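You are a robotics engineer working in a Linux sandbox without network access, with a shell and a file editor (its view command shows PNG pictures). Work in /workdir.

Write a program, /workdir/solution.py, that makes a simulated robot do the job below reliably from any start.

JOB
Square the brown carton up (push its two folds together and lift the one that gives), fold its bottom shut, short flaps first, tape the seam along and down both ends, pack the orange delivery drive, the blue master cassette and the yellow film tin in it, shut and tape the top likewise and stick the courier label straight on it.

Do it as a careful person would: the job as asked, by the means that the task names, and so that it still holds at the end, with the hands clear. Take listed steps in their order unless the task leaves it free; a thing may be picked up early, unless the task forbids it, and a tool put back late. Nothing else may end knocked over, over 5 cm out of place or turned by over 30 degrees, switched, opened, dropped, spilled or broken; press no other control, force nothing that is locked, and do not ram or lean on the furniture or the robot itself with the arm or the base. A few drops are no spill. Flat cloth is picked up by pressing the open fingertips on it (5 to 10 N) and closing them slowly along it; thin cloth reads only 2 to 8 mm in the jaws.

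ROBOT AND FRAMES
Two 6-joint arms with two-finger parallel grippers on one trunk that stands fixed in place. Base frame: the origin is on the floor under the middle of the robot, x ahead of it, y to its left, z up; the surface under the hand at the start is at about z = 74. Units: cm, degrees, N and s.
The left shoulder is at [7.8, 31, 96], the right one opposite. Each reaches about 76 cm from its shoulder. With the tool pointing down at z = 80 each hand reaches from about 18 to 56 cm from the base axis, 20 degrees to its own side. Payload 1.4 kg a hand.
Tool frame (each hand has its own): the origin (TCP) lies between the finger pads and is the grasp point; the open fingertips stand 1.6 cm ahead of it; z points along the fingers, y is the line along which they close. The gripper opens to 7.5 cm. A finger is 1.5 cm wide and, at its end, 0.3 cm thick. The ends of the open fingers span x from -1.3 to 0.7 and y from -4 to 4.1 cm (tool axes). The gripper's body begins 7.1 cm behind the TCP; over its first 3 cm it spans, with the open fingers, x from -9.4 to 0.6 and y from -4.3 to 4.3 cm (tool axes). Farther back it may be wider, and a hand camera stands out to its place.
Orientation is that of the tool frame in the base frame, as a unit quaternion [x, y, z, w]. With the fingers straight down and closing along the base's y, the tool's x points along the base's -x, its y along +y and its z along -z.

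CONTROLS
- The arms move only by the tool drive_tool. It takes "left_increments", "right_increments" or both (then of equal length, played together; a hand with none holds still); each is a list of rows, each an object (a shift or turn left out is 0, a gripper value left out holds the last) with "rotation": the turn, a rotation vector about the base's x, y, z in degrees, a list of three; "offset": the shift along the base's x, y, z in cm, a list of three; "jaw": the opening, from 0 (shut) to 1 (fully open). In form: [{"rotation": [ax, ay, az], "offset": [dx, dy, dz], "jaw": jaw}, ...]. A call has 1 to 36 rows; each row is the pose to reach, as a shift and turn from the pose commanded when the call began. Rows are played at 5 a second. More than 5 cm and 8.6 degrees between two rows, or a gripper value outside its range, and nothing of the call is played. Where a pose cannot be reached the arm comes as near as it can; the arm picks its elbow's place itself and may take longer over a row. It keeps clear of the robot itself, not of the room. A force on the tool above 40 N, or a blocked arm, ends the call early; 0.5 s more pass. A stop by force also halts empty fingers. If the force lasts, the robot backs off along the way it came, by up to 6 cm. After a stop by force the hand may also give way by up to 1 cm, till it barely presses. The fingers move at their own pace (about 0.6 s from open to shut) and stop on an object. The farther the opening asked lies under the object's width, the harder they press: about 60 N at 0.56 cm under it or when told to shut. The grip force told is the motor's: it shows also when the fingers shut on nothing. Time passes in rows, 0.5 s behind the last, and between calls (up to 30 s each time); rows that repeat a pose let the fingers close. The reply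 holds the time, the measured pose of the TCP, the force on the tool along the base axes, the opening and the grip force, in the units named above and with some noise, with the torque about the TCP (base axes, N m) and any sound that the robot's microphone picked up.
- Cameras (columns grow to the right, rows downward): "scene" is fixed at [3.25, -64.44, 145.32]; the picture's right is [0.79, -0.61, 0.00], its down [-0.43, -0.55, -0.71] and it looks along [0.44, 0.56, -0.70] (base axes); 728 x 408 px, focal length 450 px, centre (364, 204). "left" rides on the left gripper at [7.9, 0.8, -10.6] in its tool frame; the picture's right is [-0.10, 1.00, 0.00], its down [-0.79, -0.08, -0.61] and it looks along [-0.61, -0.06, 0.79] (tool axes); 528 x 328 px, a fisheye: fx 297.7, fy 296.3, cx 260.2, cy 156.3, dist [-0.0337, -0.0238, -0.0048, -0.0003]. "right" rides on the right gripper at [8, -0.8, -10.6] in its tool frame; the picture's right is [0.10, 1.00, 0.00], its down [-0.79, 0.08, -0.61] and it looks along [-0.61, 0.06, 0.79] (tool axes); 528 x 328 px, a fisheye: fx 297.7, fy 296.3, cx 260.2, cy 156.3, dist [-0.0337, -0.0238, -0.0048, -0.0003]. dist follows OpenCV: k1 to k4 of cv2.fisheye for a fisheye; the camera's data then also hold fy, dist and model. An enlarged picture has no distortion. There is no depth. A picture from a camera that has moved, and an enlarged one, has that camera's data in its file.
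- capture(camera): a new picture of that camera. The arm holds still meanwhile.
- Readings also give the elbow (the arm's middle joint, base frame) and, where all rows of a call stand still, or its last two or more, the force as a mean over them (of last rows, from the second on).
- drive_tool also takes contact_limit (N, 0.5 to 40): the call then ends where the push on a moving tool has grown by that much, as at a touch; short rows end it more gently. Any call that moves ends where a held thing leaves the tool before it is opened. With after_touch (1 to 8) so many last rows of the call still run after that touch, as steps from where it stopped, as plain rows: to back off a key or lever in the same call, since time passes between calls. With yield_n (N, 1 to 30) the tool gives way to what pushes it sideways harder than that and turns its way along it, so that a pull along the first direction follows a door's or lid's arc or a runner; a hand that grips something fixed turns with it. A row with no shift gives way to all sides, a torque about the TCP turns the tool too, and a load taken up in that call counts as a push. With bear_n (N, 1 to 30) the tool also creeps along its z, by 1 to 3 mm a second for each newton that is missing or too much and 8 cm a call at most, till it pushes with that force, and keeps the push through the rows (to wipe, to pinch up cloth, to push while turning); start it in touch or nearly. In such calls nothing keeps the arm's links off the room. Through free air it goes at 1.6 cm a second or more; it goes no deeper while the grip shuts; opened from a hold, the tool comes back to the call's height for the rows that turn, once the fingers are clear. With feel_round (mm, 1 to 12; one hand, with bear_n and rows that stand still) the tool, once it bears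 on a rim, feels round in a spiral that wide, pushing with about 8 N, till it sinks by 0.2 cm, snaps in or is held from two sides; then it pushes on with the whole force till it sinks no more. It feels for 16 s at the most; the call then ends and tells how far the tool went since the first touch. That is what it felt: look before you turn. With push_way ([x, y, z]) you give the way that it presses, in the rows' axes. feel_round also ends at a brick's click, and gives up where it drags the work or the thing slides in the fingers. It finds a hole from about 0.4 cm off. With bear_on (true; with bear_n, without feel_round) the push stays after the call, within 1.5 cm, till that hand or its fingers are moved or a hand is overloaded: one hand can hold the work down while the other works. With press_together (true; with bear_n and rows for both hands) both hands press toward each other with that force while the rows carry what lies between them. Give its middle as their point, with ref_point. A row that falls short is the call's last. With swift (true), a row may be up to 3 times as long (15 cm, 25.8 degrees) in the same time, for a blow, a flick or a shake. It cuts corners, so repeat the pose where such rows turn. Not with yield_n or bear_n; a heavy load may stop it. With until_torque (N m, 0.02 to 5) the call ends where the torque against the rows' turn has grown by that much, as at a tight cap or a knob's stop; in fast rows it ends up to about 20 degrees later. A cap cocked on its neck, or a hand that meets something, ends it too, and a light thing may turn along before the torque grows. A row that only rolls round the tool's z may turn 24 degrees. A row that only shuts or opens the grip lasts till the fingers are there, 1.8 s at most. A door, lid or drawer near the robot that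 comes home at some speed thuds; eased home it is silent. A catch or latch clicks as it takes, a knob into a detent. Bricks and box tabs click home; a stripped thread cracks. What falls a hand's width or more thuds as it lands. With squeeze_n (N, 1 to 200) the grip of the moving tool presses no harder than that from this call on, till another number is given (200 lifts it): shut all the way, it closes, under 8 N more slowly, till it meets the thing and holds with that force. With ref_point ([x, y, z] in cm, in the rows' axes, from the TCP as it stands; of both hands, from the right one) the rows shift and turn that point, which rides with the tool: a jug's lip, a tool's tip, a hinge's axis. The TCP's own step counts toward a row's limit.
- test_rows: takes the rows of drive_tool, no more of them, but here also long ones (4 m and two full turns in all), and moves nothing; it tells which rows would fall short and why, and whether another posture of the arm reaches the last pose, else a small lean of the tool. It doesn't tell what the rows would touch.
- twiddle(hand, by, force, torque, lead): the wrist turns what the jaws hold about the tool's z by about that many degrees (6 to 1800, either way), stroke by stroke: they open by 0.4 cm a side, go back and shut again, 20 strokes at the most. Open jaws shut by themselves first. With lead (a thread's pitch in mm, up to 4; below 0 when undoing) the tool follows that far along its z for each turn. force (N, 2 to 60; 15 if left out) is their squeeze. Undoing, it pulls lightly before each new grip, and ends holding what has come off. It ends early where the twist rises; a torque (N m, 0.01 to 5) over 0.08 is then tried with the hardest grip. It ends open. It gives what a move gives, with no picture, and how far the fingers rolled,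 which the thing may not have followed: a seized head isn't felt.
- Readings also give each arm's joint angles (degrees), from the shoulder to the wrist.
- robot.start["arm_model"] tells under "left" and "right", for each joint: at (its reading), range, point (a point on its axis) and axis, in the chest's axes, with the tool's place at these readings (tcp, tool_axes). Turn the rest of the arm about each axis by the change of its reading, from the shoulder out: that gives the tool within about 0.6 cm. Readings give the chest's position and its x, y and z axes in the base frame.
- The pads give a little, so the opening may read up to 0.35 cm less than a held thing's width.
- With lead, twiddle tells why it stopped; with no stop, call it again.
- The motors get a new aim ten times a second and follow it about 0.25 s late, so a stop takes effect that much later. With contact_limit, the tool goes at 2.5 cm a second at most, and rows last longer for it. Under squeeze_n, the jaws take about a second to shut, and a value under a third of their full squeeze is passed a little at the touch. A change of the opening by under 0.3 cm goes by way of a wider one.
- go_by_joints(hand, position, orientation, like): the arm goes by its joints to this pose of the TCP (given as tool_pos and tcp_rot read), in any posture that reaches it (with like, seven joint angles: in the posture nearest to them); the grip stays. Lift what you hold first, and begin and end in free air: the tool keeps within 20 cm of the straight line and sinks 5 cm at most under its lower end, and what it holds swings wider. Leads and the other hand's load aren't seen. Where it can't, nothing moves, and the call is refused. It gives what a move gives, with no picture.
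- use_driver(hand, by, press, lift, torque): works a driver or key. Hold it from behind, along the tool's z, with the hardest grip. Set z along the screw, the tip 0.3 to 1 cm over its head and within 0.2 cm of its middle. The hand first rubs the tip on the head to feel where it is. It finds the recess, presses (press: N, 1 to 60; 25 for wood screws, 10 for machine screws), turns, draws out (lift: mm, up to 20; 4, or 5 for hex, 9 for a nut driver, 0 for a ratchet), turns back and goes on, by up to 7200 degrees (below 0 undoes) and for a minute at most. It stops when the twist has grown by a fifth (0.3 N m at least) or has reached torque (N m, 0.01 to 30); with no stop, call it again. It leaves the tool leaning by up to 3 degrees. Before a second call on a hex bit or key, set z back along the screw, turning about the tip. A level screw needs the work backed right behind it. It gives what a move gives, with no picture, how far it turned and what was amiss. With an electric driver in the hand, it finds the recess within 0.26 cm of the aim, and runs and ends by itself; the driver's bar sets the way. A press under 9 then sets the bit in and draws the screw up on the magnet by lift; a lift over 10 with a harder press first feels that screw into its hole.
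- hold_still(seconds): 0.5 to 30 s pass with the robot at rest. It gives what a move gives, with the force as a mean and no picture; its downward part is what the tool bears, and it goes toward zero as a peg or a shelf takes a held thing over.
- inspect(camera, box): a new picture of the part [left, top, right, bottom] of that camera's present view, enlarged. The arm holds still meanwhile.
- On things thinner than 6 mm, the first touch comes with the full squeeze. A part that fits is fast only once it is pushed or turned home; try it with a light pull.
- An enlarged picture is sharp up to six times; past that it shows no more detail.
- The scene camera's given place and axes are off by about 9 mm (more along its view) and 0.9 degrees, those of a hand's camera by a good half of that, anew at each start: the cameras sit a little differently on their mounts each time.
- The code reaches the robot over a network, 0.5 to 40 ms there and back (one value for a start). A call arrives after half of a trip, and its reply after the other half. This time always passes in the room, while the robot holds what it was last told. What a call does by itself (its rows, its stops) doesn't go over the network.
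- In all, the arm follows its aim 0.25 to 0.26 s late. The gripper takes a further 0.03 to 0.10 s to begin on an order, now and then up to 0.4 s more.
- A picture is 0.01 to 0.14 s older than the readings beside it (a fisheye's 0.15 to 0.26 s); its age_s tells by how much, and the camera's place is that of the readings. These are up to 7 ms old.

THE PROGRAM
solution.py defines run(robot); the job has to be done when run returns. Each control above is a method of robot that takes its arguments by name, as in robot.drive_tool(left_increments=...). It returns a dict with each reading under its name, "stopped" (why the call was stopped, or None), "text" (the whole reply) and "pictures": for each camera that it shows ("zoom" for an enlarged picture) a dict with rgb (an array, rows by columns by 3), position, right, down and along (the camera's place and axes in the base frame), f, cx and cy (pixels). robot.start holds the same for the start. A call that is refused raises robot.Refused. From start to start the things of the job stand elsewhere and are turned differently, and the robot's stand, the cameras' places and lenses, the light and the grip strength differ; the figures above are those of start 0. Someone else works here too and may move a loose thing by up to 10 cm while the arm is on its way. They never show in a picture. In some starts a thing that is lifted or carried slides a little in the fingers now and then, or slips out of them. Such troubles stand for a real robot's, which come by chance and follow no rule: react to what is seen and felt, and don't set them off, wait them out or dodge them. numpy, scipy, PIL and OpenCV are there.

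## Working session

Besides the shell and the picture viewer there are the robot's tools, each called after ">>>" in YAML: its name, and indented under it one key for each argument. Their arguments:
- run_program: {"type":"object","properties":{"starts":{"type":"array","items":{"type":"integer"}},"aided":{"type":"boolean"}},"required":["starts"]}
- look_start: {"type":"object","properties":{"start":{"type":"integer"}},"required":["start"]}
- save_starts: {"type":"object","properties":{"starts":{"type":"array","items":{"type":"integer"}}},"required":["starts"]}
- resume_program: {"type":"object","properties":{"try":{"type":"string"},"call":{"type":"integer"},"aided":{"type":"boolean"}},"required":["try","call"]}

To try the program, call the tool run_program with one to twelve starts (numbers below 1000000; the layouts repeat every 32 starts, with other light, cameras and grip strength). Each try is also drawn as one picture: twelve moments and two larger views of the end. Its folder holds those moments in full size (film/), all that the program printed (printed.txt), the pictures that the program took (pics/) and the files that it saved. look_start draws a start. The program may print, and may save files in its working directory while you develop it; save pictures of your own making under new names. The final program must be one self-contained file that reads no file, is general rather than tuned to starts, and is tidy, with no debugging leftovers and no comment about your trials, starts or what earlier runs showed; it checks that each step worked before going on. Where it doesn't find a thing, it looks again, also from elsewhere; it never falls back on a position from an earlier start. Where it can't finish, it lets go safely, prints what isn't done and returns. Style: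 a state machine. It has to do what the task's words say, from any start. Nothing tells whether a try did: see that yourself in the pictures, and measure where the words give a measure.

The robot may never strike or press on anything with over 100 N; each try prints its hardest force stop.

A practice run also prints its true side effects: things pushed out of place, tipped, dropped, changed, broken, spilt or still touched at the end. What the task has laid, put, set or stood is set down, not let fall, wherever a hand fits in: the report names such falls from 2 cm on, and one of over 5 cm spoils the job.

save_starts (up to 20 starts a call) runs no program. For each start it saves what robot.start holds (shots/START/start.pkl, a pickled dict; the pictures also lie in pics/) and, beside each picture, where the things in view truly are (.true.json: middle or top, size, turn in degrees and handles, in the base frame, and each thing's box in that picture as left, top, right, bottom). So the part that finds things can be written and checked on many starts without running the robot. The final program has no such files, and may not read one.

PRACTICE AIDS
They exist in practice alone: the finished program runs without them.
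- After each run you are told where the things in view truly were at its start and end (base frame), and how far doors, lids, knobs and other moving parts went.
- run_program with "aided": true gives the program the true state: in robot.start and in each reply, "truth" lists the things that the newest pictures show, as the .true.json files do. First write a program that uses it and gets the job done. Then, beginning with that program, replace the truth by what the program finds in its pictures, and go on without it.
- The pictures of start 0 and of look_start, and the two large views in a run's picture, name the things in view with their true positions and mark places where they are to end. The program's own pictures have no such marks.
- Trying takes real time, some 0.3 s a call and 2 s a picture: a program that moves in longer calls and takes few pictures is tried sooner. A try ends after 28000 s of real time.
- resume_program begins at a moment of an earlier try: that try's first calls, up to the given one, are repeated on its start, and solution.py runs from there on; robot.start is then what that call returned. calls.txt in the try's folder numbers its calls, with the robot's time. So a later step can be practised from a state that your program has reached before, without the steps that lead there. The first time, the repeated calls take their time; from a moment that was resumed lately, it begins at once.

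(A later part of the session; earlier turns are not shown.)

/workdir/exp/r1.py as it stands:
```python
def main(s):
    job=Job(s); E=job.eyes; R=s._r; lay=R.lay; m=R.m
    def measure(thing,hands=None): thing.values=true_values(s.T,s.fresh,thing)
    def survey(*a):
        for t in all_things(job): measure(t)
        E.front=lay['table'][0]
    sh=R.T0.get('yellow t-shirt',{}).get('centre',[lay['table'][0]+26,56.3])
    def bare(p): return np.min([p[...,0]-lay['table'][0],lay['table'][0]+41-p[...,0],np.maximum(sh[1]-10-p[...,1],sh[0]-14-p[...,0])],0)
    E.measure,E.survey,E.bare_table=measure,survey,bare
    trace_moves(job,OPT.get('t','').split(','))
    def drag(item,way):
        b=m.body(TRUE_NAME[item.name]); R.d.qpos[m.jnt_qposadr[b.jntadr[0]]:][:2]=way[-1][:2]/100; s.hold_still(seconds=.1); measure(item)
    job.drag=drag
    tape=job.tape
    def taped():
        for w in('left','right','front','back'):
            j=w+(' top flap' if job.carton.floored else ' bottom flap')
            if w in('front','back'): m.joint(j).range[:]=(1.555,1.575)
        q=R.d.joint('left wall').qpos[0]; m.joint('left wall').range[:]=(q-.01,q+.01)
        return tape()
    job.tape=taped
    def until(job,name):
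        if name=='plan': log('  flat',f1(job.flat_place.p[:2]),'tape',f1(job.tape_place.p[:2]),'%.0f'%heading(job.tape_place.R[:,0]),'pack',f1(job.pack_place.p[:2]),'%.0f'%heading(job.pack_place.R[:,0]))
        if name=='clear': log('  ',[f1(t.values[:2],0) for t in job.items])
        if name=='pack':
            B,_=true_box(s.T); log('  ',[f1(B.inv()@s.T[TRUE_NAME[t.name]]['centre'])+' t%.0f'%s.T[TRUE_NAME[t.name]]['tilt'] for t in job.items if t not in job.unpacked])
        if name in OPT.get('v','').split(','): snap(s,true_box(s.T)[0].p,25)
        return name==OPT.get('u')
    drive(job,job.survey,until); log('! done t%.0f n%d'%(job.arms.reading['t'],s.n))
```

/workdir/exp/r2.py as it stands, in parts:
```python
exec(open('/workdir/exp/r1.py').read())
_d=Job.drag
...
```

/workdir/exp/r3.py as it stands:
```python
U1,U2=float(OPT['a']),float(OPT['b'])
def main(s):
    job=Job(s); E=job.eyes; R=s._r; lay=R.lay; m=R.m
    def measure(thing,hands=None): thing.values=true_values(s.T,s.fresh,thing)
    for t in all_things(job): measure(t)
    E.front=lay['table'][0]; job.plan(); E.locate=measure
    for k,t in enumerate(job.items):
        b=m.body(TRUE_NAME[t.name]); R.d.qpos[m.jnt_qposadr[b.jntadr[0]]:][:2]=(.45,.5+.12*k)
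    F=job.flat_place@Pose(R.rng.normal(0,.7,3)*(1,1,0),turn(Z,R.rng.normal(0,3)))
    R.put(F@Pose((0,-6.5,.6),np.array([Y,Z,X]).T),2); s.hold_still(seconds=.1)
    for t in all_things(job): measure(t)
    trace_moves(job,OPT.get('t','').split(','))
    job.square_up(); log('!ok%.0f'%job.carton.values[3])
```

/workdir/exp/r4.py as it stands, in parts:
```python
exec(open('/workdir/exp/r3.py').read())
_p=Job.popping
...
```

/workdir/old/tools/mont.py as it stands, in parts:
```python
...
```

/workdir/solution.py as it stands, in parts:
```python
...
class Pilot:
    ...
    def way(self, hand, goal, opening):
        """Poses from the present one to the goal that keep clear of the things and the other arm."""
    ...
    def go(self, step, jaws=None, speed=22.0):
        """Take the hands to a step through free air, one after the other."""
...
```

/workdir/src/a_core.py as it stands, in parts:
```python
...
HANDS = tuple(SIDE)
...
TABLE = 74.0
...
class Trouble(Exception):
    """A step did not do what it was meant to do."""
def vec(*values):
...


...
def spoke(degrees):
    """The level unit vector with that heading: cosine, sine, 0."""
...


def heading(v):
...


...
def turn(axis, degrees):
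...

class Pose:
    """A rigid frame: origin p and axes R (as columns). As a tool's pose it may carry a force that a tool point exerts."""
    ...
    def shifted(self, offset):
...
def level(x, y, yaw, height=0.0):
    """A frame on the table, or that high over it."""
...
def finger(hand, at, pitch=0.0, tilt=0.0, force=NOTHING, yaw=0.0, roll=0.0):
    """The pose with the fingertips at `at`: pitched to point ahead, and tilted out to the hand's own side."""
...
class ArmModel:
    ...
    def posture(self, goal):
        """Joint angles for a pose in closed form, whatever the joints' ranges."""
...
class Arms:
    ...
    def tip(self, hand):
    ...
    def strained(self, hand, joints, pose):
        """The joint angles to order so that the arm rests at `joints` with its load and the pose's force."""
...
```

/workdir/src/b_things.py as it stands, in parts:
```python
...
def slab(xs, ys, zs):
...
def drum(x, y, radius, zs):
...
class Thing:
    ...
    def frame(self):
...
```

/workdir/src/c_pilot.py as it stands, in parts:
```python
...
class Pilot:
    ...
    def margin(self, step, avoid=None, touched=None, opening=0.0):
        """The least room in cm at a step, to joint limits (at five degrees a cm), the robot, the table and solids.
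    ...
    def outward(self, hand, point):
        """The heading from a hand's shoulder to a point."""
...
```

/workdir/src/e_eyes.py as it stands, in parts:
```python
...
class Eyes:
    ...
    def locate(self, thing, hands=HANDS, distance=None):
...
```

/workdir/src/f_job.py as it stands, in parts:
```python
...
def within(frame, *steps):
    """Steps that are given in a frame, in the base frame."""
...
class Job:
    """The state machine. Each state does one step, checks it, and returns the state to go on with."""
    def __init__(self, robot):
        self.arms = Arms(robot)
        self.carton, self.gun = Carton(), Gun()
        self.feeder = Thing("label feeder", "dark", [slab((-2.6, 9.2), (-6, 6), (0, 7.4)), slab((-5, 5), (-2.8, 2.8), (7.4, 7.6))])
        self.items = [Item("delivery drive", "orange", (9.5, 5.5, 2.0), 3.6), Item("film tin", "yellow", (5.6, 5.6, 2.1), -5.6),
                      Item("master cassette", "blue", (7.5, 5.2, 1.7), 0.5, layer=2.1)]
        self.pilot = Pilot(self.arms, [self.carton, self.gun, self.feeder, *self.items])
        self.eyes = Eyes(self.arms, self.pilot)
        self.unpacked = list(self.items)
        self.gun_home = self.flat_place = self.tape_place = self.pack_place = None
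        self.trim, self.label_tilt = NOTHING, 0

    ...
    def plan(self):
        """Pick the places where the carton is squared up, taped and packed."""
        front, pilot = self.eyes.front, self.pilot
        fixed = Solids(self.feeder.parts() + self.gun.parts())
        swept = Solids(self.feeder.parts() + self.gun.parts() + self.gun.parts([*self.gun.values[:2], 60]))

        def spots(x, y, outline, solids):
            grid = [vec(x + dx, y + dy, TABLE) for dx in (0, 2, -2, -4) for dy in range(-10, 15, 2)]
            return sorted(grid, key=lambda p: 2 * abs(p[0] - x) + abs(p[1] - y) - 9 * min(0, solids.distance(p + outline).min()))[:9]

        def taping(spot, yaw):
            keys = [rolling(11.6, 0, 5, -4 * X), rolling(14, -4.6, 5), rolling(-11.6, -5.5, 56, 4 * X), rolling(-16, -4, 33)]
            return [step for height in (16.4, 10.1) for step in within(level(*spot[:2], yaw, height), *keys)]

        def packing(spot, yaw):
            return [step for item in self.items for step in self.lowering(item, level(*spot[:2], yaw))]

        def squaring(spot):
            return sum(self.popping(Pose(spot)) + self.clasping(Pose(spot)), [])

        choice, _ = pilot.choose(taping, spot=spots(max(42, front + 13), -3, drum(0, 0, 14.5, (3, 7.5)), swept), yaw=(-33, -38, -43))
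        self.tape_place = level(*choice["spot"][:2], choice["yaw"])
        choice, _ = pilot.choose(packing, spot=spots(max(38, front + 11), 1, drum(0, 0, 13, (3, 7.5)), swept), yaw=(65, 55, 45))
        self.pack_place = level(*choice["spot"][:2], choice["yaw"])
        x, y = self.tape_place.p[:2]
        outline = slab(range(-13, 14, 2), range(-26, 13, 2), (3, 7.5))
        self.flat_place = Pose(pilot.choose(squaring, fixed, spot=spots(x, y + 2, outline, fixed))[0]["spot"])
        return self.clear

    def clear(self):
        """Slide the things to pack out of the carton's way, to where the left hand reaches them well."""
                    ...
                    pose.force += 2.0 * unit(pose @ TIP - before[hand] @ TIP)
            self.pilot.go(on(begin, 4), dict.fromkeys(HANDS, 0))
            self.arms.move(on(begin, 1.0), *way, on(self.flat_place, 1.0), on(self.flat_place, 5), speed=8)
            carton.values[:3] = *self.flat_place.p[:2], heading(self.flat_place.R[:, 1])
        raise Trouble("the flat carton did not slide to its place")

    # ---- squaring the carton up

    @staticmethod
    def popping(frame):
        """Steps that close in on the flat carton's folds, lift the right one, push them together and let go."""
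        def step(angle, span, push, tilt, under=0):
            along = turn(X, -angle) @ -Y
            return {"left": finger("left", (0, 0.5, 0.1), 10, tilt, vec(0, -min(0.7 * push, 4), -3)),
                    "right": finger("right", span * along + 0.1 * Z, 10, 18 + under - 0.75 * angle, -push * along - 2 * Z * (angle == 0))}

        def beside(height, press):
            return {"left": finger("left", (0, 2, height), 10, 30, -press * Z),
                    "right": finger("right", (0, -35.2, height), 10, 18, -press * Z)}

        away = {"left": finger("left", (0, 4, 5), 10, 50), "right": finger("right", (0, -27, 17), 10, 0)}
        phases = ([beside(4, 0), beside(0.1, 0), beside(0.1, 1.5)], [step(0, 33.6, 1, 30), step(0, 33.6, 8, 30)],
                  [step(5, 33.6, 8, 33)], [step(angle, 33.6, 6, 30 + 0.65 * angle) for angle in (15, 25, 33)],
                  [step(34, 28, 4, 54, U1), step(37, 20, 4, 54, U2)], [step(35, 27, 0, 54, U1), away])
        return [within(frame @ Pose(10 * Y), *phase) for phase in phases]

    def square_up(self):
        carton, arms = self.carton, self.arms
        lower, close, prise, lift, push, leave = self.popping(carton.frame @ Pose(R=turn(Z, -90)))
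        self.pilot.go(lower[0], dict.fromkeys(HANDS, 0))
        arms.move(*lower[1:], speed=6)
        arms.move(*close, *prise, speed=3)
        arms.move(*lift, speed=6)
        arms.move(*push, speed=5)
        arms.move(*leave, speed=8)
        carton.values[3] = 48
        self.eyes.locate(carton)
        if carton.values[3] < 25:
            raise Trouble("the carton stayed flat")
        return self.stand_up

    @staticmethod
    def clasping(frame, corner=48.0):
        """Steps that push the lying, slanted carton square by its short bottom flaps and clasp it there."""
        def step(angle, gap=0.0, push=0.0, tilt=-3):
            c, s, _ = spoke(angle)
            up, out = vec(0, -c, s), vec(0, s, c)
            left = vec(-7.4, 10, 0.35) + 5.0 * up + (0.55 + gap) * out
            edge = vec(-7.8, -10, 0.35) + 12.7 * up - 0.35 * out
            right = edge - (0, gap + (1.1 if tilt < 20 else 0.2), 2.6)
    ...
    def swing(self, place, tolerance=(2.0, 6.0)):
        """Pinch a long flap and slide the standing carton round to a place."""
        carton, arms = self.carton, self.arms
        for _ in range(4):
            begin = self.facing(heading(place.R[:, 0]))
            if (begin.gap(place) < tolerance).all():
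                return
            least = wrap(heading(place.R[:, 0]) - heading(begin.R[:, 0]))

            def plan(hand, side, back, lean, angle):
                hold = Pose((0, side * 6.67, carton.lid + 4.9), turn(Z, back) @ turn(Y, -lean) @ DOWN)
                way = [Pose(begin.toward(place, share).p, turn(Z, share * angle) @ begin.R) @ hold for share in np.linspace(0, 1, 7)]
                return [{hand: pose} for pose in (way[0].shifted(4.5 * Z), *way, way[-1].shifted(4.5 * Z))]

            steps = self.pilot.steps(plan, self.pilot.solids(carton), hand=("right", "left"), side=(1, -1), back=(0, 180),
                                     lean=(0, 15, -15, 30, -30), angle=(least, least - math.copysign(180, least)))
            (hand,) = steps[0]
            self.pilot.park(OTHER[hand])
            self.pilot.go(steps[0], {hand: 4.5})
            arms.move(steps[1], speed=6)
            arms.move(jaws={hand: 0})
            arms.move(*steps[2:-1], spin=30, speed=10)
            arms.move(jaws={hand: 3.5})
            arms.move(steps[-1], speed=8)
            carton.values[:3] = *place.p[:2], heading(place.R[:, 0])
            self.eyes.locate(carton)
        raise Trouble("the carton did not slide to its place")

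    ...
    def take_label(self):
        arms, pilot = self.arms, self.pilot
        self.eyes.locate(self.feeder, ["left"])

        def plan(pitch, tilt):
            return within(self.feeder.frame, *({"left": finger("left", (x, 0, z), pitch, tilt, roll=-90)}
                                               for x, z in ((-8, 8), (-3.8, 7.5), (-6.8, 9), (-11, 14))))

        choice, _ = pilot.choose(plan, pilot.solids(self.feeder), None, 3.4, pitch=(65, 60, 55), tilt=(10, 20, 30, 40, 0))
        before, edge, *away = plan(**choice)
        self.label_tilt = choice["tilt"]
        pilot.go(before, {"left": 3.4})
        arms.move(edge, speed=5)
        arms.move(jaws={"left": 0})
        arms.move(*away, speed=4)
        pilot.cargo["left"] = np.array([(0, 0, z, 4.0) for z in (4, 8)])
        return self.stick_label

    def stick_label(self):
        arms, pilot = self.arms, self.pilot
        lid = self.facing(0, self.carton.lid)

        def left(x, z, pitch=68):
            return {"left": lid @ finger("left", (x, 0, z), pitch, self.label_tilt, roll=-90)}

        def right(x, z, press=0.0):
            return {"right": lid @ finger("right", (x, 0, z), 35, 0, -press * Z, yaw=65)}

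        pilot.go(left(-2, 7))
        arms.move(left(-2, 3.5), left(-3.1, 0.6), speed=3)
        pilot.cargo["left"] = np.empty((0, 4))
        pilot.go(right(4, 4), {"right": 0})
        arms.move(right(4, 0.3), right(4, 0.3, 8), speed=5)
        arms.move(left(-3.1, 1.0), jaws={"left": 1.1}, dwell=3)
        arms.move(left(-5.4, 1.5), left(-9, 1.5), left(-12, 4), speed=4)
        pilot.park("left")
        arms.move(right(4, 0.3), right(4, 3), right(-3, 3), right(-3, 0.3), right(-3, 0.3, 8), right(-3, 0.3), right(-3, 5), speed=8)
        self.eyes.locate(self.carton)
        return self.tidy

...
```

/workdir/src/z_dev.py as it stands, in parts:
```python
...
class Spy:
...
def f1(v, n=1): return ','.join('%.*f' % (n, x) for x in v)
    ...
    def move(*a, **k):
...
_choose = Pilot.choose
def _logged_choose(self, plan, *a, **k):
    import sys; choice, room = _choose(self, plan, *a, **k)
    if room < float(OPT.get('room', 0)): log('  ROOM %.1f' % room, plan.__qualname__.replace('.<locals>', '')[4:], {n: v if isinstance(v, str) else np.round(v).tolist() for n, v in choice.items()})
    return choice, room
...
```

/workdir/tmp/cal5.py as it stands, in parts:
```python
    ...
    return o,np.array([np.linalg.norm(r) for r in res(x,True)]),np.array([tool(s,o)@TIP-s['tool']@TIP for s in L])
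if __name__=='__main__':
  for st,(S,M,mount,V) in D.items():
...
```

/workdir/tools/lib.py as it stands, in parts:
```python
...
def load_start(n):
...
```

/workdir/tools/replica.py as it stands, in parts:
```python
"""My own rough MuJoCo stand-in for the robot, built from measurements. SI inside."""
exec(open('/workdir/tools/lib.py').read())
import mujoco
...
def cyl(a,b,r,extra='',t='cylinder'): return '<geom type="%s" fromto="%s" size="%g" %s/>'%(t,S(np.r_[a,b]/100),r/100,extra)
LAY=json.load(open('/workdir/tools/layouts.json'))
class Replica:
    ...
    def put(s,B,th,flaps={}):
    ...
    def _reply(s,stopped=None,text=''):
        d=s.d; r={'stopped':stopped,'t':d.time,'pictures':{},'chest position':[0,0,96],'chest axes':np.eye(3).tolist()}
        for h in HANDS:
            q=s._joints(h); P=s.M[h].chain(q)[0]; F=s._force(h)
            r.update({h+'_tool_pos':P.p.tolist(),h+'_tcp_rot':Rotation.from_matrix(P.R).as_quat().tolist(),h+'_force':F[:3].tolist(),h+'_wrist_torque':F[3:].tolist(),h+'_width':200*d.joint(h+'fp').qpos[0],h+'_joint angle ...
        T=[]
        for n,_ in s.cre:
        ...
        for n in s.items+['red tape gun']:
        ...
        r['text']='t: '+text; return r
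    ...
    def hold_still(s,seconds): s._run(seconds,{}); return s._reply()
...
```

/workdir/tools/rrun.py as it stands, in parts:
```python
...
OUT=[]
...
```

```bash
cd /workdir && python3 - <<'E'
p='src/f_job.py'; s=open(p).read()
a=s.index("    @staticmethod\n    def popping"); b=s.index("        carton.values[3] = 48")
s=s[:a]+'''    @staticmethod
    def popping(anchor, span=33.6):
        """Steps that push the flat carton against the left fingertips, lift its right fold, push it open and let go."""
        def step(angle, length, push, tilt, under=0):
            along = turn(X, -angle) @ -Y
            return {"left": finger("left", 0.1 * Z, 10, tilt, vec(0, -min(0.7 * push, 4), -3)),
                    "right": finger("right", length * along + 0.1 * Z, 10, 18 + under - 0.75 * angle,
                                    -push * along - 2 * Z * (angle == 0))}

        def beside(height):
            return {"left": finger("left", height * Z, 10, 30), "right": finger("right", (0, -36.4, height), 10, 18)}

        away = {"left": finger("left", (0, 3.5, 5), 10, 50), "right": finger("right", (0, -27, 17), 10, 0)}
        phases = ([beside(4), beside(0.1), step(0, 36.4, 0, 30)], [step(0, span, 1, 30), step(0, span, 8, 30)],
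                  [step(5, span, 8, 33)], [step(angle, span, 7, 30 + 0.65 * angle) for angle in (15, 25, 33)],
                  [step(34, 28, 4, 54, U1), step(37, 20, 4, 54, U2)], [step(35, 27, 0, 54, U1), away])
        return [within(anchor, *phase) for phase in phases]

    def square_up(self):
        carton, arms = self.carton, self.arms
        anchor = carton.frame @ Pose(11.6 * X, turn(Z, -90))
        lower, close, *_ = self.popping(anchor)
        self.pilot.go(lower[0], dict.fromkeys(HANDS, 0))
        arms.move(*lower[1:], speed=6)
        arms.move(*close, speed=3)
        span = np.linalg.norm(arms.tip("left") - arms.tip("right"))
        if abs(span - 33.4) > 1.5:
            raise Trouble("the flat carton is not between the fingertips")
        _, _, prise, lift, push, leave = self.popping(Pose((*arms.tip("left")[:2], TABLE), anchor.R), span)
        arms.move(*prise, speed=3)
        arms.move(*lift, speed=6)
        arms.move(*push, speed=5)
        arms.move(*leave, speed=8)
'''+s[b:]
s=s.replace("self.popping(Pose(spot)) +","self.popping(Pose(spot + 11.6 * Y)) +")
open(p,'w').write(s)
s=open('exp/r3.py').read().replace("job.plan();","job.plan(); OUT.clear();"); open('exp/r3.py','w').write(s)
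E
for ab in "0 0" "10 15"; do set -- $ab; echo $ab; python3 tools/rrun.py exp/r3.py -a=$1 -b=$2 -q $(for i in 0 1 3 4 5 7 8 10; do echo $i:1:0.5 $i:2:0.5 $i:3:1; done) | cut -c1-32 | tr '\n' ' '; echo; done
```

```text
0 0
0:1:0.5 ! Trouble('the carton st 0:2:0.5 ! Trouble('the carton st 0:3:1 ! Trouble('the carton stay 1:1:0.5 ! Trouble('the carton st 1:2:0.5 ! Trouble('the carton st 1:3:1 #5 stopped: force stop rig 3:1:0.5 ! Trouble('the carton st 3:2:0.5 ! Trouble('the carton st 3:3:1 ! Trouble('the carton stay 4:1:0.5 ! Trouble('the carton st 4:2:0.5 ! Trouble('the carton st 4:3:1 !ok80 5:1:0.5 ! Trouble('the carton st 5:2:0.5 !ok82 5:3:1 ! Trouble('the carton stay 7:1:0.5 ! Trouble('the carton st 7:2:0.5 ! Trouble('the carton st 7:3:1 !ok78 8:1:0.5 !ok81 8:2:0.5 ! Trouble('the carton st 8:3:1 #8 stopped: force stop rig 10:1:0.5 !ok81 10:2:0.5 ! Trouble('the carton s 10:3:1 ! Trouble('the carton sta 
10 15
0:1:0.5 ! Trouble('the carton st 0:2:0.5 ! Trouble('the carton st 0:3:1 ! Trouble('the carton stay 1:1:0.5 !ok77 1:2:0.5 ! Trouble('the carton st 1:3:1 #5 stopped: force stop rig 3:1:0.5 !ok78 3:2:0.5 ! Trouble('the carton st 3:3:1 ! Trouble('the carton stay 4:1:0.5 ! Trouble('the carton st 4:2:0.5 !ok80 4:3:1 !ok74 5:1:0.5 !ok80 5:2:0.5 !ok82 5:3:1 ! Trouble('the carton stay 7:1:0.5 !ok79 7:2:0.5 ! Trouble('the carton st 7:3:1 !ok78 8:1:0.5 !ok81 8:2:0.5 ! Trouble('the carton st 8:3:1 ! Trouble('the carton stay 10:1:0.5 !ok80 10:2:0.5 ! Trouble('the carton s 10:3:1 !ok78 
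```

```bash
cd /workdir && python3 tools/rrun.py exp/r3.py -a=10 -b=15 0:1:0.5 7:2:0.5 4:1:0.5 3:2:0.5 -t=square_up+ | grep -E "^(=|#([6-9]|1[0-2]) )" | sed 's/ w-0.1//g; s/ t[0-9]* squar//; s/ p90//' | cut -c1-120
```

```text
== 0:1:0.5 mu 1.23 tor 0.00105 fr 1.05 crease 0.945 mass 0.07 mut 0.461
#6 L[18.0,-0.2,0.1] F-1,-4,0| R[-18.3,-0.2,0.1] F7,-8,1|  box 41.6,-5.2,74.6 y-3 r0 th2
#7 L[16.8,-0.6,0.1] F-5,-4,0| R[-16.9,0.0,0.2] F9,-4,0|  box 41.7,-3.9,74.6 y-3 r1 th2
#8 L[16.7,-1.2,0.1] F-5,-4,0| R[-16.9,0.7,0.2] F7,1,-0|  box 41.6,-3.8,75.8 y-3 r-1 p88 th7
#9 L[16.7,-1.5,0.1] F-4,-5,0| R[-16.8,1.1,0.2] F6,1,0|  box 41.5,-3.3,78.7 y-4 r-9 p88 th10
#10 L[16.8,-1.2,0.1] F-4,-6,0| R[-16.9,0.8,0.2] F6,1,0|  box 41.6,-2.3,81.4 y-4 r-20 p87 th8
#11 L[16.9,-1.1,0.0] F-3,-7,0| R[-16.9,0.6,0.2] F7,-0,0|  box 41.7,-1.1,83.6 y-4 r-29 p86 th7
#12 L[12.0,-6.9,0.1] F-4,-5,-0| R[-12.1,6.5,0.2] F3,-2,0|  box 42.1,1.7,82.4 y-1 r-5 p87 th76
== 7:2:0.5 mu 1.09 tor 0.000997 fr 1.32 crease 1.04 mass 0.07 mut 0.448
#6 L[18.1,-0.3,0.2] F-1,-4,0| R[-18.4,-0.4,0.1] F8,-8,1|  box 38.3,-7.0,74.6 y-2 r0 th2
#7 L[16.9,-0.4,0.0] F-5,-4,0| R[-16.9,-0.3,0.1] F9,-3,0|  box 38.4,-5.7,74.6 y-2 r0 th2
#8 L[16.9,-0.6,0.0] F-5,-4,0| R[-16.9,-0.0,0.1] F7,2,0|  box 38.2,-5.6,75.8 y-3 r-3 p89 th3
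#9 L[16.9,-0.5,0.0] F-4,-5,1| R[-16.9,-0.1,0.1] F6,2,0|  box 38.2,-5.2,78.6 y-3 r-13 p92 th3
#10 L[17.0,-0.5,0.0] F-4,-6,1| R[-16.9,-0.1,0.1] F6,2,0|  box 38.2,-4.2,81.4 y-3 r-23 p93 th3
#11 L[17.0,-0.4,0.1] F-3,-6,1| R[-16.9,-0.1,0.1] F7,-0,0|  box 38.3,-3.0,83.7 y-3 r-32 p94 th2
#12 L[16.8,-1.5,0.0] F-5,-9,2 w-0.2| R[-16.8,1.0,0.2] F14,-3,1|  box 38.0,-2.6,82.7 y-5 r-25 p93 th11
== 4:1:0.5 mu 1.23 tor 0.0011 fr 1.02 crease 0.959 mass 0.07 mut 0.416
#6 L[17.0,-0.2,-0.1] F-1,-4,0| R[-16.9,-0.3,0.3] F2,-3,0|  box 47.7,-7.9,74.6 y5 r0 th2
#7 L[16.6,-0.2,-0.2] F-4,-4,0| R[-16.8,-0.3,0.3] F8,-3,-0|  box 47.7,-7.4,74.6 y5 r0 th2
#8 L[16.6,-0.2,-0.2] F-5,-4,0| R[-16.8,-0.3,0.3] F7,1,-0|  box 47.4,-7.4,75.7 y4 r-4 th2
#9 L[16.6,-0.2,-0.2] F-4,-5,1| R[-16.8,-0.3,0.3] F7,1,-0|  box 47.4,-6.9,78.6 y4 r-14 p91 th2
#10 L[16.6,-0.0,-0.2] F-4,-7,1| R[-16.8,-0.3,0.3] F7,1,-0|  box 47.4,-5.9,81.2 y4 r-24 th2
#11 L[16.6,0.0,-0.2] F-3,-7,1| R[-16.8,-0.3,0.3] F7,-0,0|  box 47.2,-4.6,83.4 y4 r-33 th2
#12 L[16.5,0.0,-0.2] F-4,-9,2 w-0.2| R[-16.8,-0.3,0.3] F13,1,1|  box 47.1,-4.4,82.6 y2 r-29 th2
== 3:2:0.5 mu 1.22 tor 0.000922 fr 0.964 crease 0.978 mass 0.07 mut 0.411
#6 L[18.0,-0.3,0.1] F-1,-4,0| R[-18.3,-0.3,0.1] F7,-6,1|  box 42.3,-4.5,74.6 y6 r0 th2
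#7 L[16.6,-0.3,-0.0] F-4,-4,0| R[-16.7,-0.2,0.2] F8,-3,0|  box 42.2,-3.1,74.6 y6 r0 th2
#8 L[16.6,-0.4,-0.0] F-5,-5,0| R[-16.7,-0.2,0.2] F7,1,-0|  box 42.1,-3.0,75.8 y5 r-4 th2
#9 L[16.6,-0.3,-0.0] F-4,-6,1| R[-16.7,-0.2,0.2] F7,1,0|  box 41.9,-2.5,78.6 y5 r-14 p91 th2
#10 L[16.7,-0.3,-0.0] F-4,-6,1| R[-16.7,-0.2,0.2] F7,1,0|  box 41.8,-1.6,81.3 y5 r-24 p92 th2
#11 L[16.6,-0.1,-0.0] F-3,-7,1| R[-16.7,-0.2,0.2] F7,-0,0|  box 41.7,-0.3,83.4 y5 r-33 th2
#12 L[16.6,-0.0,-0.0] F-4,-9,1 w-0.2| R[-16.7,-0.2,0.2] F14,-0,0|  box 41.7,-0.3,82.6 y4 r-29 th2
```

```bash
cd /workdir && python3 - <<'E'
p='src/f_job.py'; s=open(p).read()
s=s.replace("54, U1), step(37, 20, 4, 54, U2)], [step(35, 27, 0, 54, U1)","54, 10), step(37, 20.5, 4, 54, 15)], [step(35, 27, 0, 54, 10)")
s=s.replace("slab((-5, 5), (-2.8, 2.8), (7.4, 7.6))","slab((-5, 5), (-2.8, 2.8), (0, 7.6))")
s=s.replace("outline = slab(range(-13, 14, 2), range(-26, 13, 2), (3, 7.5))","outline = slab(range(-12, 15, 2), range(-26, 13, 2), [3])")
s=s.replace("drum(0, 0, 14.5, (3, 7.5))","drum(0, 0, 14.5, [3])")
s=s.replace("spots(max(38, front + 11), 1, drum(0, 0, 13, (3, 7.5)), swept), yaw=(65, 55, 45))","spots(max(38, front + 9), max(3, front - 26), drum(0, 0, 13, [3]), swept), yaw=(60, 50, 70))")
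s=s.replace("def left(x, z, pitch=68):","def left(x, z, pitch=64):").replace("left(-2, 3.5), left(-3.1, 0.6)","left(-2, 4.5), left(-3.1, 1.6)")
s=s.replace("left(-3.1, 1.0), jaws","left(-3.1, 1.8), jaws").replace("left(-5.4, 1.5), left(-9, 1.5), left(-12, 4)","left(-5.4, 2.2), left(-8, 2.5), left(-10, 5)").replace("pilot.go(left(-2, 7))","pilot.go(left(-2, 8))")
open(p,'w').write(s)
s=open('exp/r1.py').read()
s=s.replace("    tape=job.tape\n","""    tape=job.tape
    def square_up():
        c=job.carton; R.put(c.frame@Pose(.4*Z,turn(X,90))@Pose(6.5*spoke(132)),48); s.hold_still(seconds=.1); measure(c); E.locate(c); return job.stand_up
    job.square_up=square_up
""")
open('exp/r1.py','w').write(s)
E
time python3 tools/rrun.py exp/r1.py -q -h 0 1 3 4 5 6 7 8 9 10 11 | sed 's/ROOM [-0-9.]* take_gun.plan[^}]*} ; //g; s/#[0-9]* HIT gun_nose[^;]*; //g' | cut -c1-700
```

```text
0 #14 stopped: force stop right q[  1.  12. 152.  -7.  92.  17.] ; #14 HIT gun_heel|right top flap 2.2, gun_plate|right top flap 0.7, back top flap|gun_roll 2.7 ; ! Trouble('force stop right q[  1.  12. 152.  -7.  92.  17.]') ['lay_out:170', 'move:149', 'move:245', 'play:261']
1 #30 HIT front bottom flap|right_body 1.7 ; #78 HIT gun_heel|left_finger1 4.7 ; #84 HIT back bottom flap|gun_nose 0.8 ; #85 HIT left wall|stand 2.9, back bottom flap|gun_nose 0.8, gun_nose|right bottom flap 0.6 ; #86 HIT left wall|stand 2.1, gun_nose|right bottom flap 0.8, front bottom flap|gun_nose 0.2 ; #87 HIT left wall|stand 2.1, back wall|left_cam 0.2 ; #88 HIT left wall|stand 2.7, back wall|left_cam 0.5 ; #93 HIT left wall|stand 2.5, back bottom flap|left_cam 0.3 ; #94 HIT left wall|stand 1.2, front bottom flap|gun_nose 1.3 ; #95 HIT front bottom flap|gun_nose 3.5 ; #96 HIT front bottom flap|gun_nose 3.7, left wall|stand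 0.1 ; #97 HIT left wall|stand 0.4, front bottom flap|gun_nose 4.
3 #138 HIT front top flap|left_j5 1.7 ; #139 HIT front top flap|left_j5 1.8 ; #140 HIT front top flap|left_j5 0.6 ; #151 HIT front top flap|left_j5 1.7, left_cam|right top flap 3.9 ; #152 HIT front top flap|left_j5 1.7, left_cam|right top flap 2.0 ; #153 HIT front top flap|left_j5 0.6 ; ! done t476 n274
4 ROOM -2.3 swing.plan {'hand': 'left', 'side': -1, 'back': 0, 'lean': 30, 'angle': 46.0} ; #92 HIT gun_handle|left_upper 1.5 ; #94 HIT gun_handle|left_upper 11.7 ; #95 HIT gun_handle|left_upper 7.8 ; #102 HIT gun_plate|left_body 2.0 ; #103 HIT gun_plate|left_body 0.8 ; #104 HIT gun_plate|left_body 1.5 ; ROOM -7.5 turn_over.plan {'pitch': 5} ; #116 stopped: force stop left q[-129.   72.   22.   32.  125.  104.] ; ! Trouble('force stop left q[-129.   72.   22.   32.  125.  104.]') ['turn_over:477', 'go:141', 'move:149', 'move:245', 'play:261']
5 #137 HIT front top flap|left_j5 1.7 ; #138 HIT front top flap|left_j5 1.8 ; #139 HIT front top flap|left_j5 0.6 ; #150 HIT front top flap|left_j5 1.7, left_cam|right top flap 2.0 ; #151 HIT front top flap|left_j5 1.7, left_cam|right top flap 2.0 ; #152 HIT front top flap|left_j5 0.7 ; #256 HIT back wall|left_body 0.1 ; ! done t475 n272
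6 #135 HIT front top flap|left_j5 1.7 ; #136 HIT front top flap|left_j5 1.8 ; #137 HIT front top flap|left_j5 0.6 ; #148 HIT front top flap|left_j5 1.7, left_cam|right top flap 2.0 ; #149 HIT front top flap|left_j5 1.7, left_cam|right top flap 2.0 ; #150 HIT front top flap|left_j5 0.6 ; ! done t473 n270
7 #140 HIT front top flap|left_j5 1.7 ; #141 HIT front top flap|left_j5 1.9 ; #142 HIT front top flap|left_j5 0.6 ; #153 HIT front top flap|left_j5 1.7, left_cam|right top flap 2.0 ; #154 HIT front top flap|left_j5 1.7, left_cam|right top flap 2.0 ; #155 HIT front top flap|left_j5 0.7 ; ! done t478 n275
8 ROOM -0.3 plan.packing {'spot': [47.0, 16.0, 74.0], 'yaw': 70} ; ROOM -3.7 swing.plan {'hand': 'left', 'side': 1, 'back': 0, 'lean': 15, 'angle': 39.0} ; #40 stopped: force stop left q[ 30.  59.  19.  60.  80. -44.] ; ! Trouble('force stop left q[ 30.  59.  19.  60.  80. -44.]') ['long_flaps:323', 'swing:310', 'go:141', 'move:149', 'move:245', 'play:261']
9 #137 HIT front top flap|left_j5 1.9 ; #138 HIT front top flap|left_j5 2.1 ; #139 HIT front top flap|left_j5 0.7 ; #150 HIT front top flap|left_j5 1.6, left_cam|right top flap 2.1 ; #151 HIT front top flap|left_j5 1.6, left_cam|right top flap 2.1 ; #152 HIT front top flap|left_j5 0.5 ; #255 HIT back top flap|left_body 0.2 ; #256 HIT back wall|left_body 0.1 ; ! done t471 n272
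10 #23 HIT feeder|left top flap 0.7 ; ROOM -1.6 swing.plan {'hand': 'right', 'side': -1, 'back': 0, 'lean': 0, 'angle': 48.0} ; #138 HIT front top flap|left_j5 1.7 ; #139 HIT front top flap|left_j5 1.9 ; #140 HIT front top flap|left_j5 0.6 ; #151 HIT front top flap|left_j5 1.7, left_cam|right top flap 1.9 ; #152 HIT front top flap|left_j5 1.7, left_cam|right top flap 1.9 ; #153 HIT front top flap|left_j5 0.7 ; ! done t478 n274
11 #140 HIT front top flap|left_j5 1.7 ; #141 HIT front top flap|left_j5 1.8 ; #142 HIT front top flap|left_j5 0.6 ; #153 HIT front top flap|left_j5 1.7, left_cam|right top flap 2.0 ; #154 HIT front top flap|left_j5 1.7, left_cam|right top flap 2.0 ; #155 HIT front top flap|left_j5 0.6 ; ROOM -0.4 take_label.plan {'pitch': 65, 'tilt': 40} ; #259 HIT back wall|left_body 0.1 ; ! done t479 n275
real	4m42.827s
user	8m51.408s
sys	0m1.042s
```

```bash
cd /workdir && cat > tools/kin.py <<'E'
# kinematic dry run: kin.py layout x,y,yaw ...   prints the least room of each plan
import sys; exec(open('/workdir/tools/lib.py').read())
LAY=json.load(open('/workdir/tools/layouts.json'))
def dry(n,place=None,front=None,states=None):
    d,T=load_start(n); lay=LAY[str(n)]
    class R: start=d
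    job=Job(R); A=job.arms; A.reading=dict(d); E=job.eyes; rooms={}
    dx=(front or lay['table'][0])-lay['table'][0]
    job.gun.values=vec(*lay['gun'])+(3.4+dx,1,0); f=lay['feeder']; job.feeder.values=vec(*(vec(f[0]+dx,f[1],0)-3.3*spoke(f[2]+90))[:2],f[2]+90)
    job.carton.values=vec(*lay['carton'],2); E.front=lay['table'][0]+dx; E.locate=lambda *a,**k:None; job.gun_home=job.gun.frame
    def move(*steps,jaws=None,**k):
        f=sys._getframe(1).f_code.co_name
        for st in steps:
            A.aim.update(st)
            for h,p in st.items(): A.reading[h+'_joint angles']=np.insert(A.model[h].posture(p),2,0)
            r=job.pilot.margin({**{h:A.aim[h] for h in HANDS if f in('long_flaps','tape','roll','stick_label')},**st}); rooms[f]=min(rooms.get(f,9),r)
    A.move=move; job.pilot.go=lambda st,*a,**k:(A.aim.update(st),); job.grasp_gun=lambda h:move({'right':h})
    def choose(plan,*a,**k):
        c,r=_choose(job.pilot,plan,*a,**k); nm=plan.__qualname__.replace('.<locals>','')[4:].replace('.plan','')
        if len(k.get('nearer',(0,0)))>1: rooms[nm]=min(rooms.get(nm,9),r)
        if '-c' in sys.argv: print(nm,c,'%.1f'%r)
        return c,r
    job.pilot.choose=choose; job.plan()
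    if place: job.tape_place=level(*place); job.flat_place=level(place[0],place[1]+2,0)
    job.carton.values=vec(*job.flat_place.p[:2],90,2)
    for k,t in enumerate(job.items): t.values=vec(max(32,E.front+4),28+9*k,0)
    job.make_handy=lambda *a:None; W=A.width; A.width=lambda h:job.unpacked[0].width if sys._getframe(1).f_code.co_name=='pack' else 0
    st=job.square_up
    while st: st=st()
    return job,rooms
if __name__=='__main__':
    import multiprocessing as mp
    def one(a):
        v=[float(x) for x in a.split(',')]; job,rooms=dry(int(v[0]),v[2:] or None,v[1] if len(v)>1 else None)
        P=lambda p:'%s/%.0f'%(f1(p.p[:2],0),heading(p.R[:,0]))
        return '%s fr%d flat %s tape %s pack %s: '%(a,job.eyes.front,P(job.flat_place),P(job.tape_place),P(job.pack_place))+' '.join('%s %.1f'%kv for kv in rooms.items() if kv[1]<0.3)
    with mp.Pool(2) as p:
        for o in p.imap(one,[a for a in sys.argv[1:] if a[0]!='-']): print(o)
E
python3 - <<'E'
p='/workdir/src/f_job.py'; s=open(p).read()
s=s.replace("max(42, front + 13)","max(42, front + 10)")
s=s.replace("carton.lid + 4.9), turn","carton.lid + 4.4), turn")
s=s.replace("""                return [{hand: pose} for pose in (way[0].shifted(4.5 * Z), *way, way[-1].shifted(4.5 * Z))]
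""","""                first, last = (Pose(pose.p + 5 * Z, turn(spoke(self.pilot.outward(hand, pose.p) - 90), pitch) @ pose.R)
                               for pose in (way[0], way[-1]))
                return [{hand: pose} for pose in (first, *way, last)]
""").replace("def plan(hand, side, back, lean, angle):","def plan(hand, side, back, lean, pitch, angle):").replace("lean=(0, 15, -15, 30, -30), angle","lean=(0, 15, -15, 30, -30), pitch=(10, 25), angle")
open(p,'w').write(s)
E
time python3 tools/kin.py 2 10 4 8 8,40 8,38,48,-6,-33 8,38,48,0,-43 8,38,48,4,-33
```

```text
multiprocessing.pool.RemoteTraceback: 
"""
Traceback (most recent call last):
  File "/workdir/tools/kin.py", line 34, in one
    v=[float(x) for x in a.split(',')]; job,rooms=dry(int(v[0]),v[2:] or None,v[1] if len(v)>1 else None)
                                                  ~~~^^^^^^^^^^^^^^^^^^^^^^^^^^^^^^^^^^^^^^^^^^^^^^^^^^^^
  File "/workdir/tools/kin.py", line 29, in dry
    while st: st=st()
                 ~~^^
  File "/workdir/src/f_job.py", line 445, in tape
    if "snap" in arms.heard[-1]:
                 ~~~~~~~~~~^^^^
IndexError: list index out of range
"""

The above exception was the direct cause of the following exception:

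Traceback (most recent call last):
  File "/workdir/tools/kin.py", line 38, in <module>
    for o in p.imap(one,[a for a in sys.argv[1:] if a[0]!='-']): print(o)
             ~~~~~~^^^^^^^^^^^^^^^^^^^^^^^^^^^^^^^^^^^^^^^^^^^^
IndexError: list index out of range

real	0m1.558s
user	0m2.702s
sys	0m0.072s
```

```bash
cd /workdir && sed -i 's/E=job.eyes; rooms={}/E=job.eyes; rooms={}; A.heard=[""]/' tools/kin.py && time python3 tools/kin.py 2 10 4 8 8,40 8,38,48,-6,-33 8,38,48,0,-43 8,38,48,4,-33 2>&1 | tail -12
```

```text
2 fr21 flat 40,-9/0 tape 42,-3/-33 pack 38,7/50: short_flaps -0.7 tape 0.2
10 fr27 flat 40,-7/0 tape 42,-7/-33 pack 38,7/50: short_flaps -0.7 long_flaps -1.5 tape 0.2 turn_over -0.3
4 fr34 flat 44,-1/0 tape 44,-3/-33 pack 43,12/60: short_flaps -1.2 long_flaps -2.1 tape 0.2 turn_over -0.0 pack -0.5
8 fr38 flat 48,-5/0 tape 48,-3/-38 pack 47,16/70: plan.packing -0.3 short_flaps -0.8 long_flaps -3.7 roll -1.6 tape -1.4 turn_over -3.7 pack -2.5
8,40 fr40 flat 50,-5/0 tape 50,-3/-43 pack 49,16/70: plan.packing -1.0 short_flaps -2.3 long_flaps -3.7 roll -4.9 tape -5.5 tape.steady 0.2 turn_over -3.7 pack -2.5
8,38,48,-6,-33 fr38 flat 48,-4/0 tape 48,-6/-33 pack 47,16/70: plan.packing -0.3 short_flaps -0.8 swing -0.8 long_flaps -3.7 roll -1.4 tape -2.3 tape.steady 0.2 turn_over -3.7 pack -2.5
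8,38,48,0,-43 fr38 flat 48,2/0 tape 48,0/-43 pack 47,16/70: plan.packing -0.3 short_flaps -0.8 long_flaps -3.7 roll -3.4 tape -4.2 turn_over -4.2 pack -2.5
8,38,48,4,-33 fr38 flat 48,6/0 tape 48,4/-33 pack 47,16/70: plan.packing -0.3 square_up -2.2 short_flaps -0.8 long_flaps -3.7 roll -2.6 tape -0.5 turn_over -3.7 pack -2.5
real	0m6.967s
user	0m12.369s
sys	0m0.087s
```

```bash
cd /workdir && python3 - <<'E'
p='tools/kin.py'; s=open(p).read()
s=s.replace("; rooms[f]=min(rooms.get(f,9),r)","; key='%s:%d'%(f[:6],sys._getframe(1+(f=='roll')).f_lineno)+why(job,st,r); rooms[key]=min(rooms.get(key,9),r)")
s=s.replace("def dry(","""def why(job,st,r):
    for h,p in st.items():
        if job.pilot.margin({h:p})<=r+1e-6:
            M=job.arms.model[h]; q=M.posture(p); o=job.arms.strained(h,q,p)
            for j in (q,o):
                g=np.minimum(j-M.low,M.high-j)-3; g[2]=min(g[2],j[2]-38)
                if g.min()/5<=r+1e-6: return '%sJ%d'%(h[0].upper(),g.argmin()+1)
            return h[0].upper()+'body'
    return 'apart'
def dry(""")
open(p,'w').write(s)
E
python3 tools/kin.py 10 4 8 8,38,46,-3,-33 8,38,46,-3,-20 2>&1 | tail -12; python3 tools/kin.py 8 -c | grep -E "long_f|turn_o|swing" | cut -c1-130; grep -n "arms.move" src/f_job.py | sed -n '16,40p' | cut -c1-110
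```

```text
10 fr27 flat 40,-7/0 tape 42,-7/-33 pack 38,7/50: long_f:347LJ3 -1.5 tape:423apart 0.2 turn_over -0.3 short_:283LJ4 -0.7
4 fr34 flat 44,-1/0 tape 44,-3/-33 pack 43,12/60: long_f:347LJ3 -2.1 tape:423apart 0.2 turn_over -0.0 turn_o:480LJ3 -0.0 pack -0.5 short_:283LJ4 -1.2
8 fr38 flat 48,-5/0 tape 48,-3/-38 pack 47,16/70: plan.packing -0.3 long_f:347LJ3 -3.7 tape:423apart 0.3 tape:435apart -1.4 roll:440apart -0.8 roll:444apart -1.6 tape:447apart -0.6 tape:448apart -1.0 turn_over -3.7 turn_o:480LJ3 -3.7 pack -2.5 pack:521LJ4 -0.3 short_:283LJ4 -0.8
8,38,46,-3,-33 fr38 flat 46,-1/0 tape 46,-3/-33 pack 47,16/70: plan.packing -0.3 long_f:347LJ3 -3.7 tape:423apart 0.2 turn_over -3.7 turn_o:480LJ3 -3.7 pack -2.5 pack:521LJ4 -0.3 short_:283LJ4 -0.8
8,38,46,-3,-20 fr38 flat 46,-1/0 tape 46,-3/-20 pack 47,16/70: plan.packing -0.3 roll:414RJ3 -3.9 roll:415RJ3 -4.0 roll:416RJ3 0.0 tape:423apart 0.3 pack -2.5 pack:521LJ4 -0.3 short_:283LJ4 -0.8
swing {'hand': 'left', 'side': -1, 'back': 0, 'lean': 30, 'pitch': 10, 'angle': 45.0} 1.5
long_flaps {'hand': 'left', 'pitch': 55, 'tilt': 48, 'x': 0} 1.5
long_flaps {'hand': 'right', 'pitch': 15, 'tilt': 48, 'x': 0} 1.5
turn_over {'pitch': 22} -3.7
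swing {'hand': 'left', 'side': 1, 'back': 180, 'lean': 30, 'pitch': 10, 'angle': -72.0} 1.5
swing {'hand': 'left', 'side': -1, 'back': 0, 'lean': 30, 'pitch': 10, 'angle': 72.0} 1.5
long_flaps {'hand': 'left', 'pitch': 45, 'tilt': 48, 'x': -2} 1.5
long_flaps {'hand': 'right', 'pitch': 15, 'tilt': 48, 'x': 0} 1.5
8 fr38 flat 48,-5/0 tape 48,-3/-38 pack 47,16/70: plan.packing -0.3 long_f:347LJ3 -3.7 tape:423apart 0.3 tape:435apart -1.4 roll:4
255:        arms.move(*within(end, holding(last + 5 * Y, 15, 30, 0)), speed=6)
283:        arms.move(both(rest), *(both(angle, min(0.25 * (angle - rest), 5.5)) for angle in np.linspace(rest
285:            arms.move(on(hand, 138, 5.5), on(hand, 156, 6), speed=5)
286:            arms.move(on(hand, 138, 4), on(hand, 120, 2.5), speed=6)
287:        arms.move(both(95), both(75), both(75, 0, 9), speed=10)
313:            arms.move(steps[1], speed=6)
314:            arms.move(jaws={hand: 0})
315:            arms.move(*steps[2:-1], spin=30, speed=10)
316:            arms.move(jaws={hand: 3.5})
317:            arms.move(steps[-1], speed=8)
338:        arms.move(*steps[1:], speed=4)
347:        arms.move(*within(lid, {"left": finger("left", (0, 4.3, 7.5), 20, 28), "right": keep}))
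348:        arms.move(*within(lid, spread(1.8, 6.5)), jaws={"left": 3.6})
349:        arms.move(*within(lid, spread(1.5, 4), spread(0.4, 2.5, 5), spread(0, 0.5, 8), spread(0, 0.5, 22))
350:        arms.move(*within(lid, {"right": finger("right", (0, -10, 6), 10, 52)}))
360:        arms.move(*({"right": Pose(pose.p, pose.R, 3 * Z, Gun.SLIDING_HOLD.inv() @ Gun.MIDDLE)} for pose i
361:        arms.move(jaws={"right": 5})
362:        arms.move({"right": way[-1].shifted(7 * Z)})
368:        self.arms.move({"right": hold}, speed=8)
369:        self.arms.move(jaws={"right": 0})
391:        arms.move({"right": hold.shifted(Z)}, {"right": hold.shifted(9 * Z)}, speed=8)
398:        arms.move(step, speed=5, spin=25)
423:        arms.move(*within(lid, *({"left": finger("left", at, 25)} for at in ((-5, 0, 0.5), (-5, 2, 6)))), 
424:        arms.move(*pilot.steps(aside, pilot.solids(), yaw=(-30, -15, 0), pitch=(35, 45)))
435:        arms.move(*steadying, speed=10, jaws={"left": 0})
```

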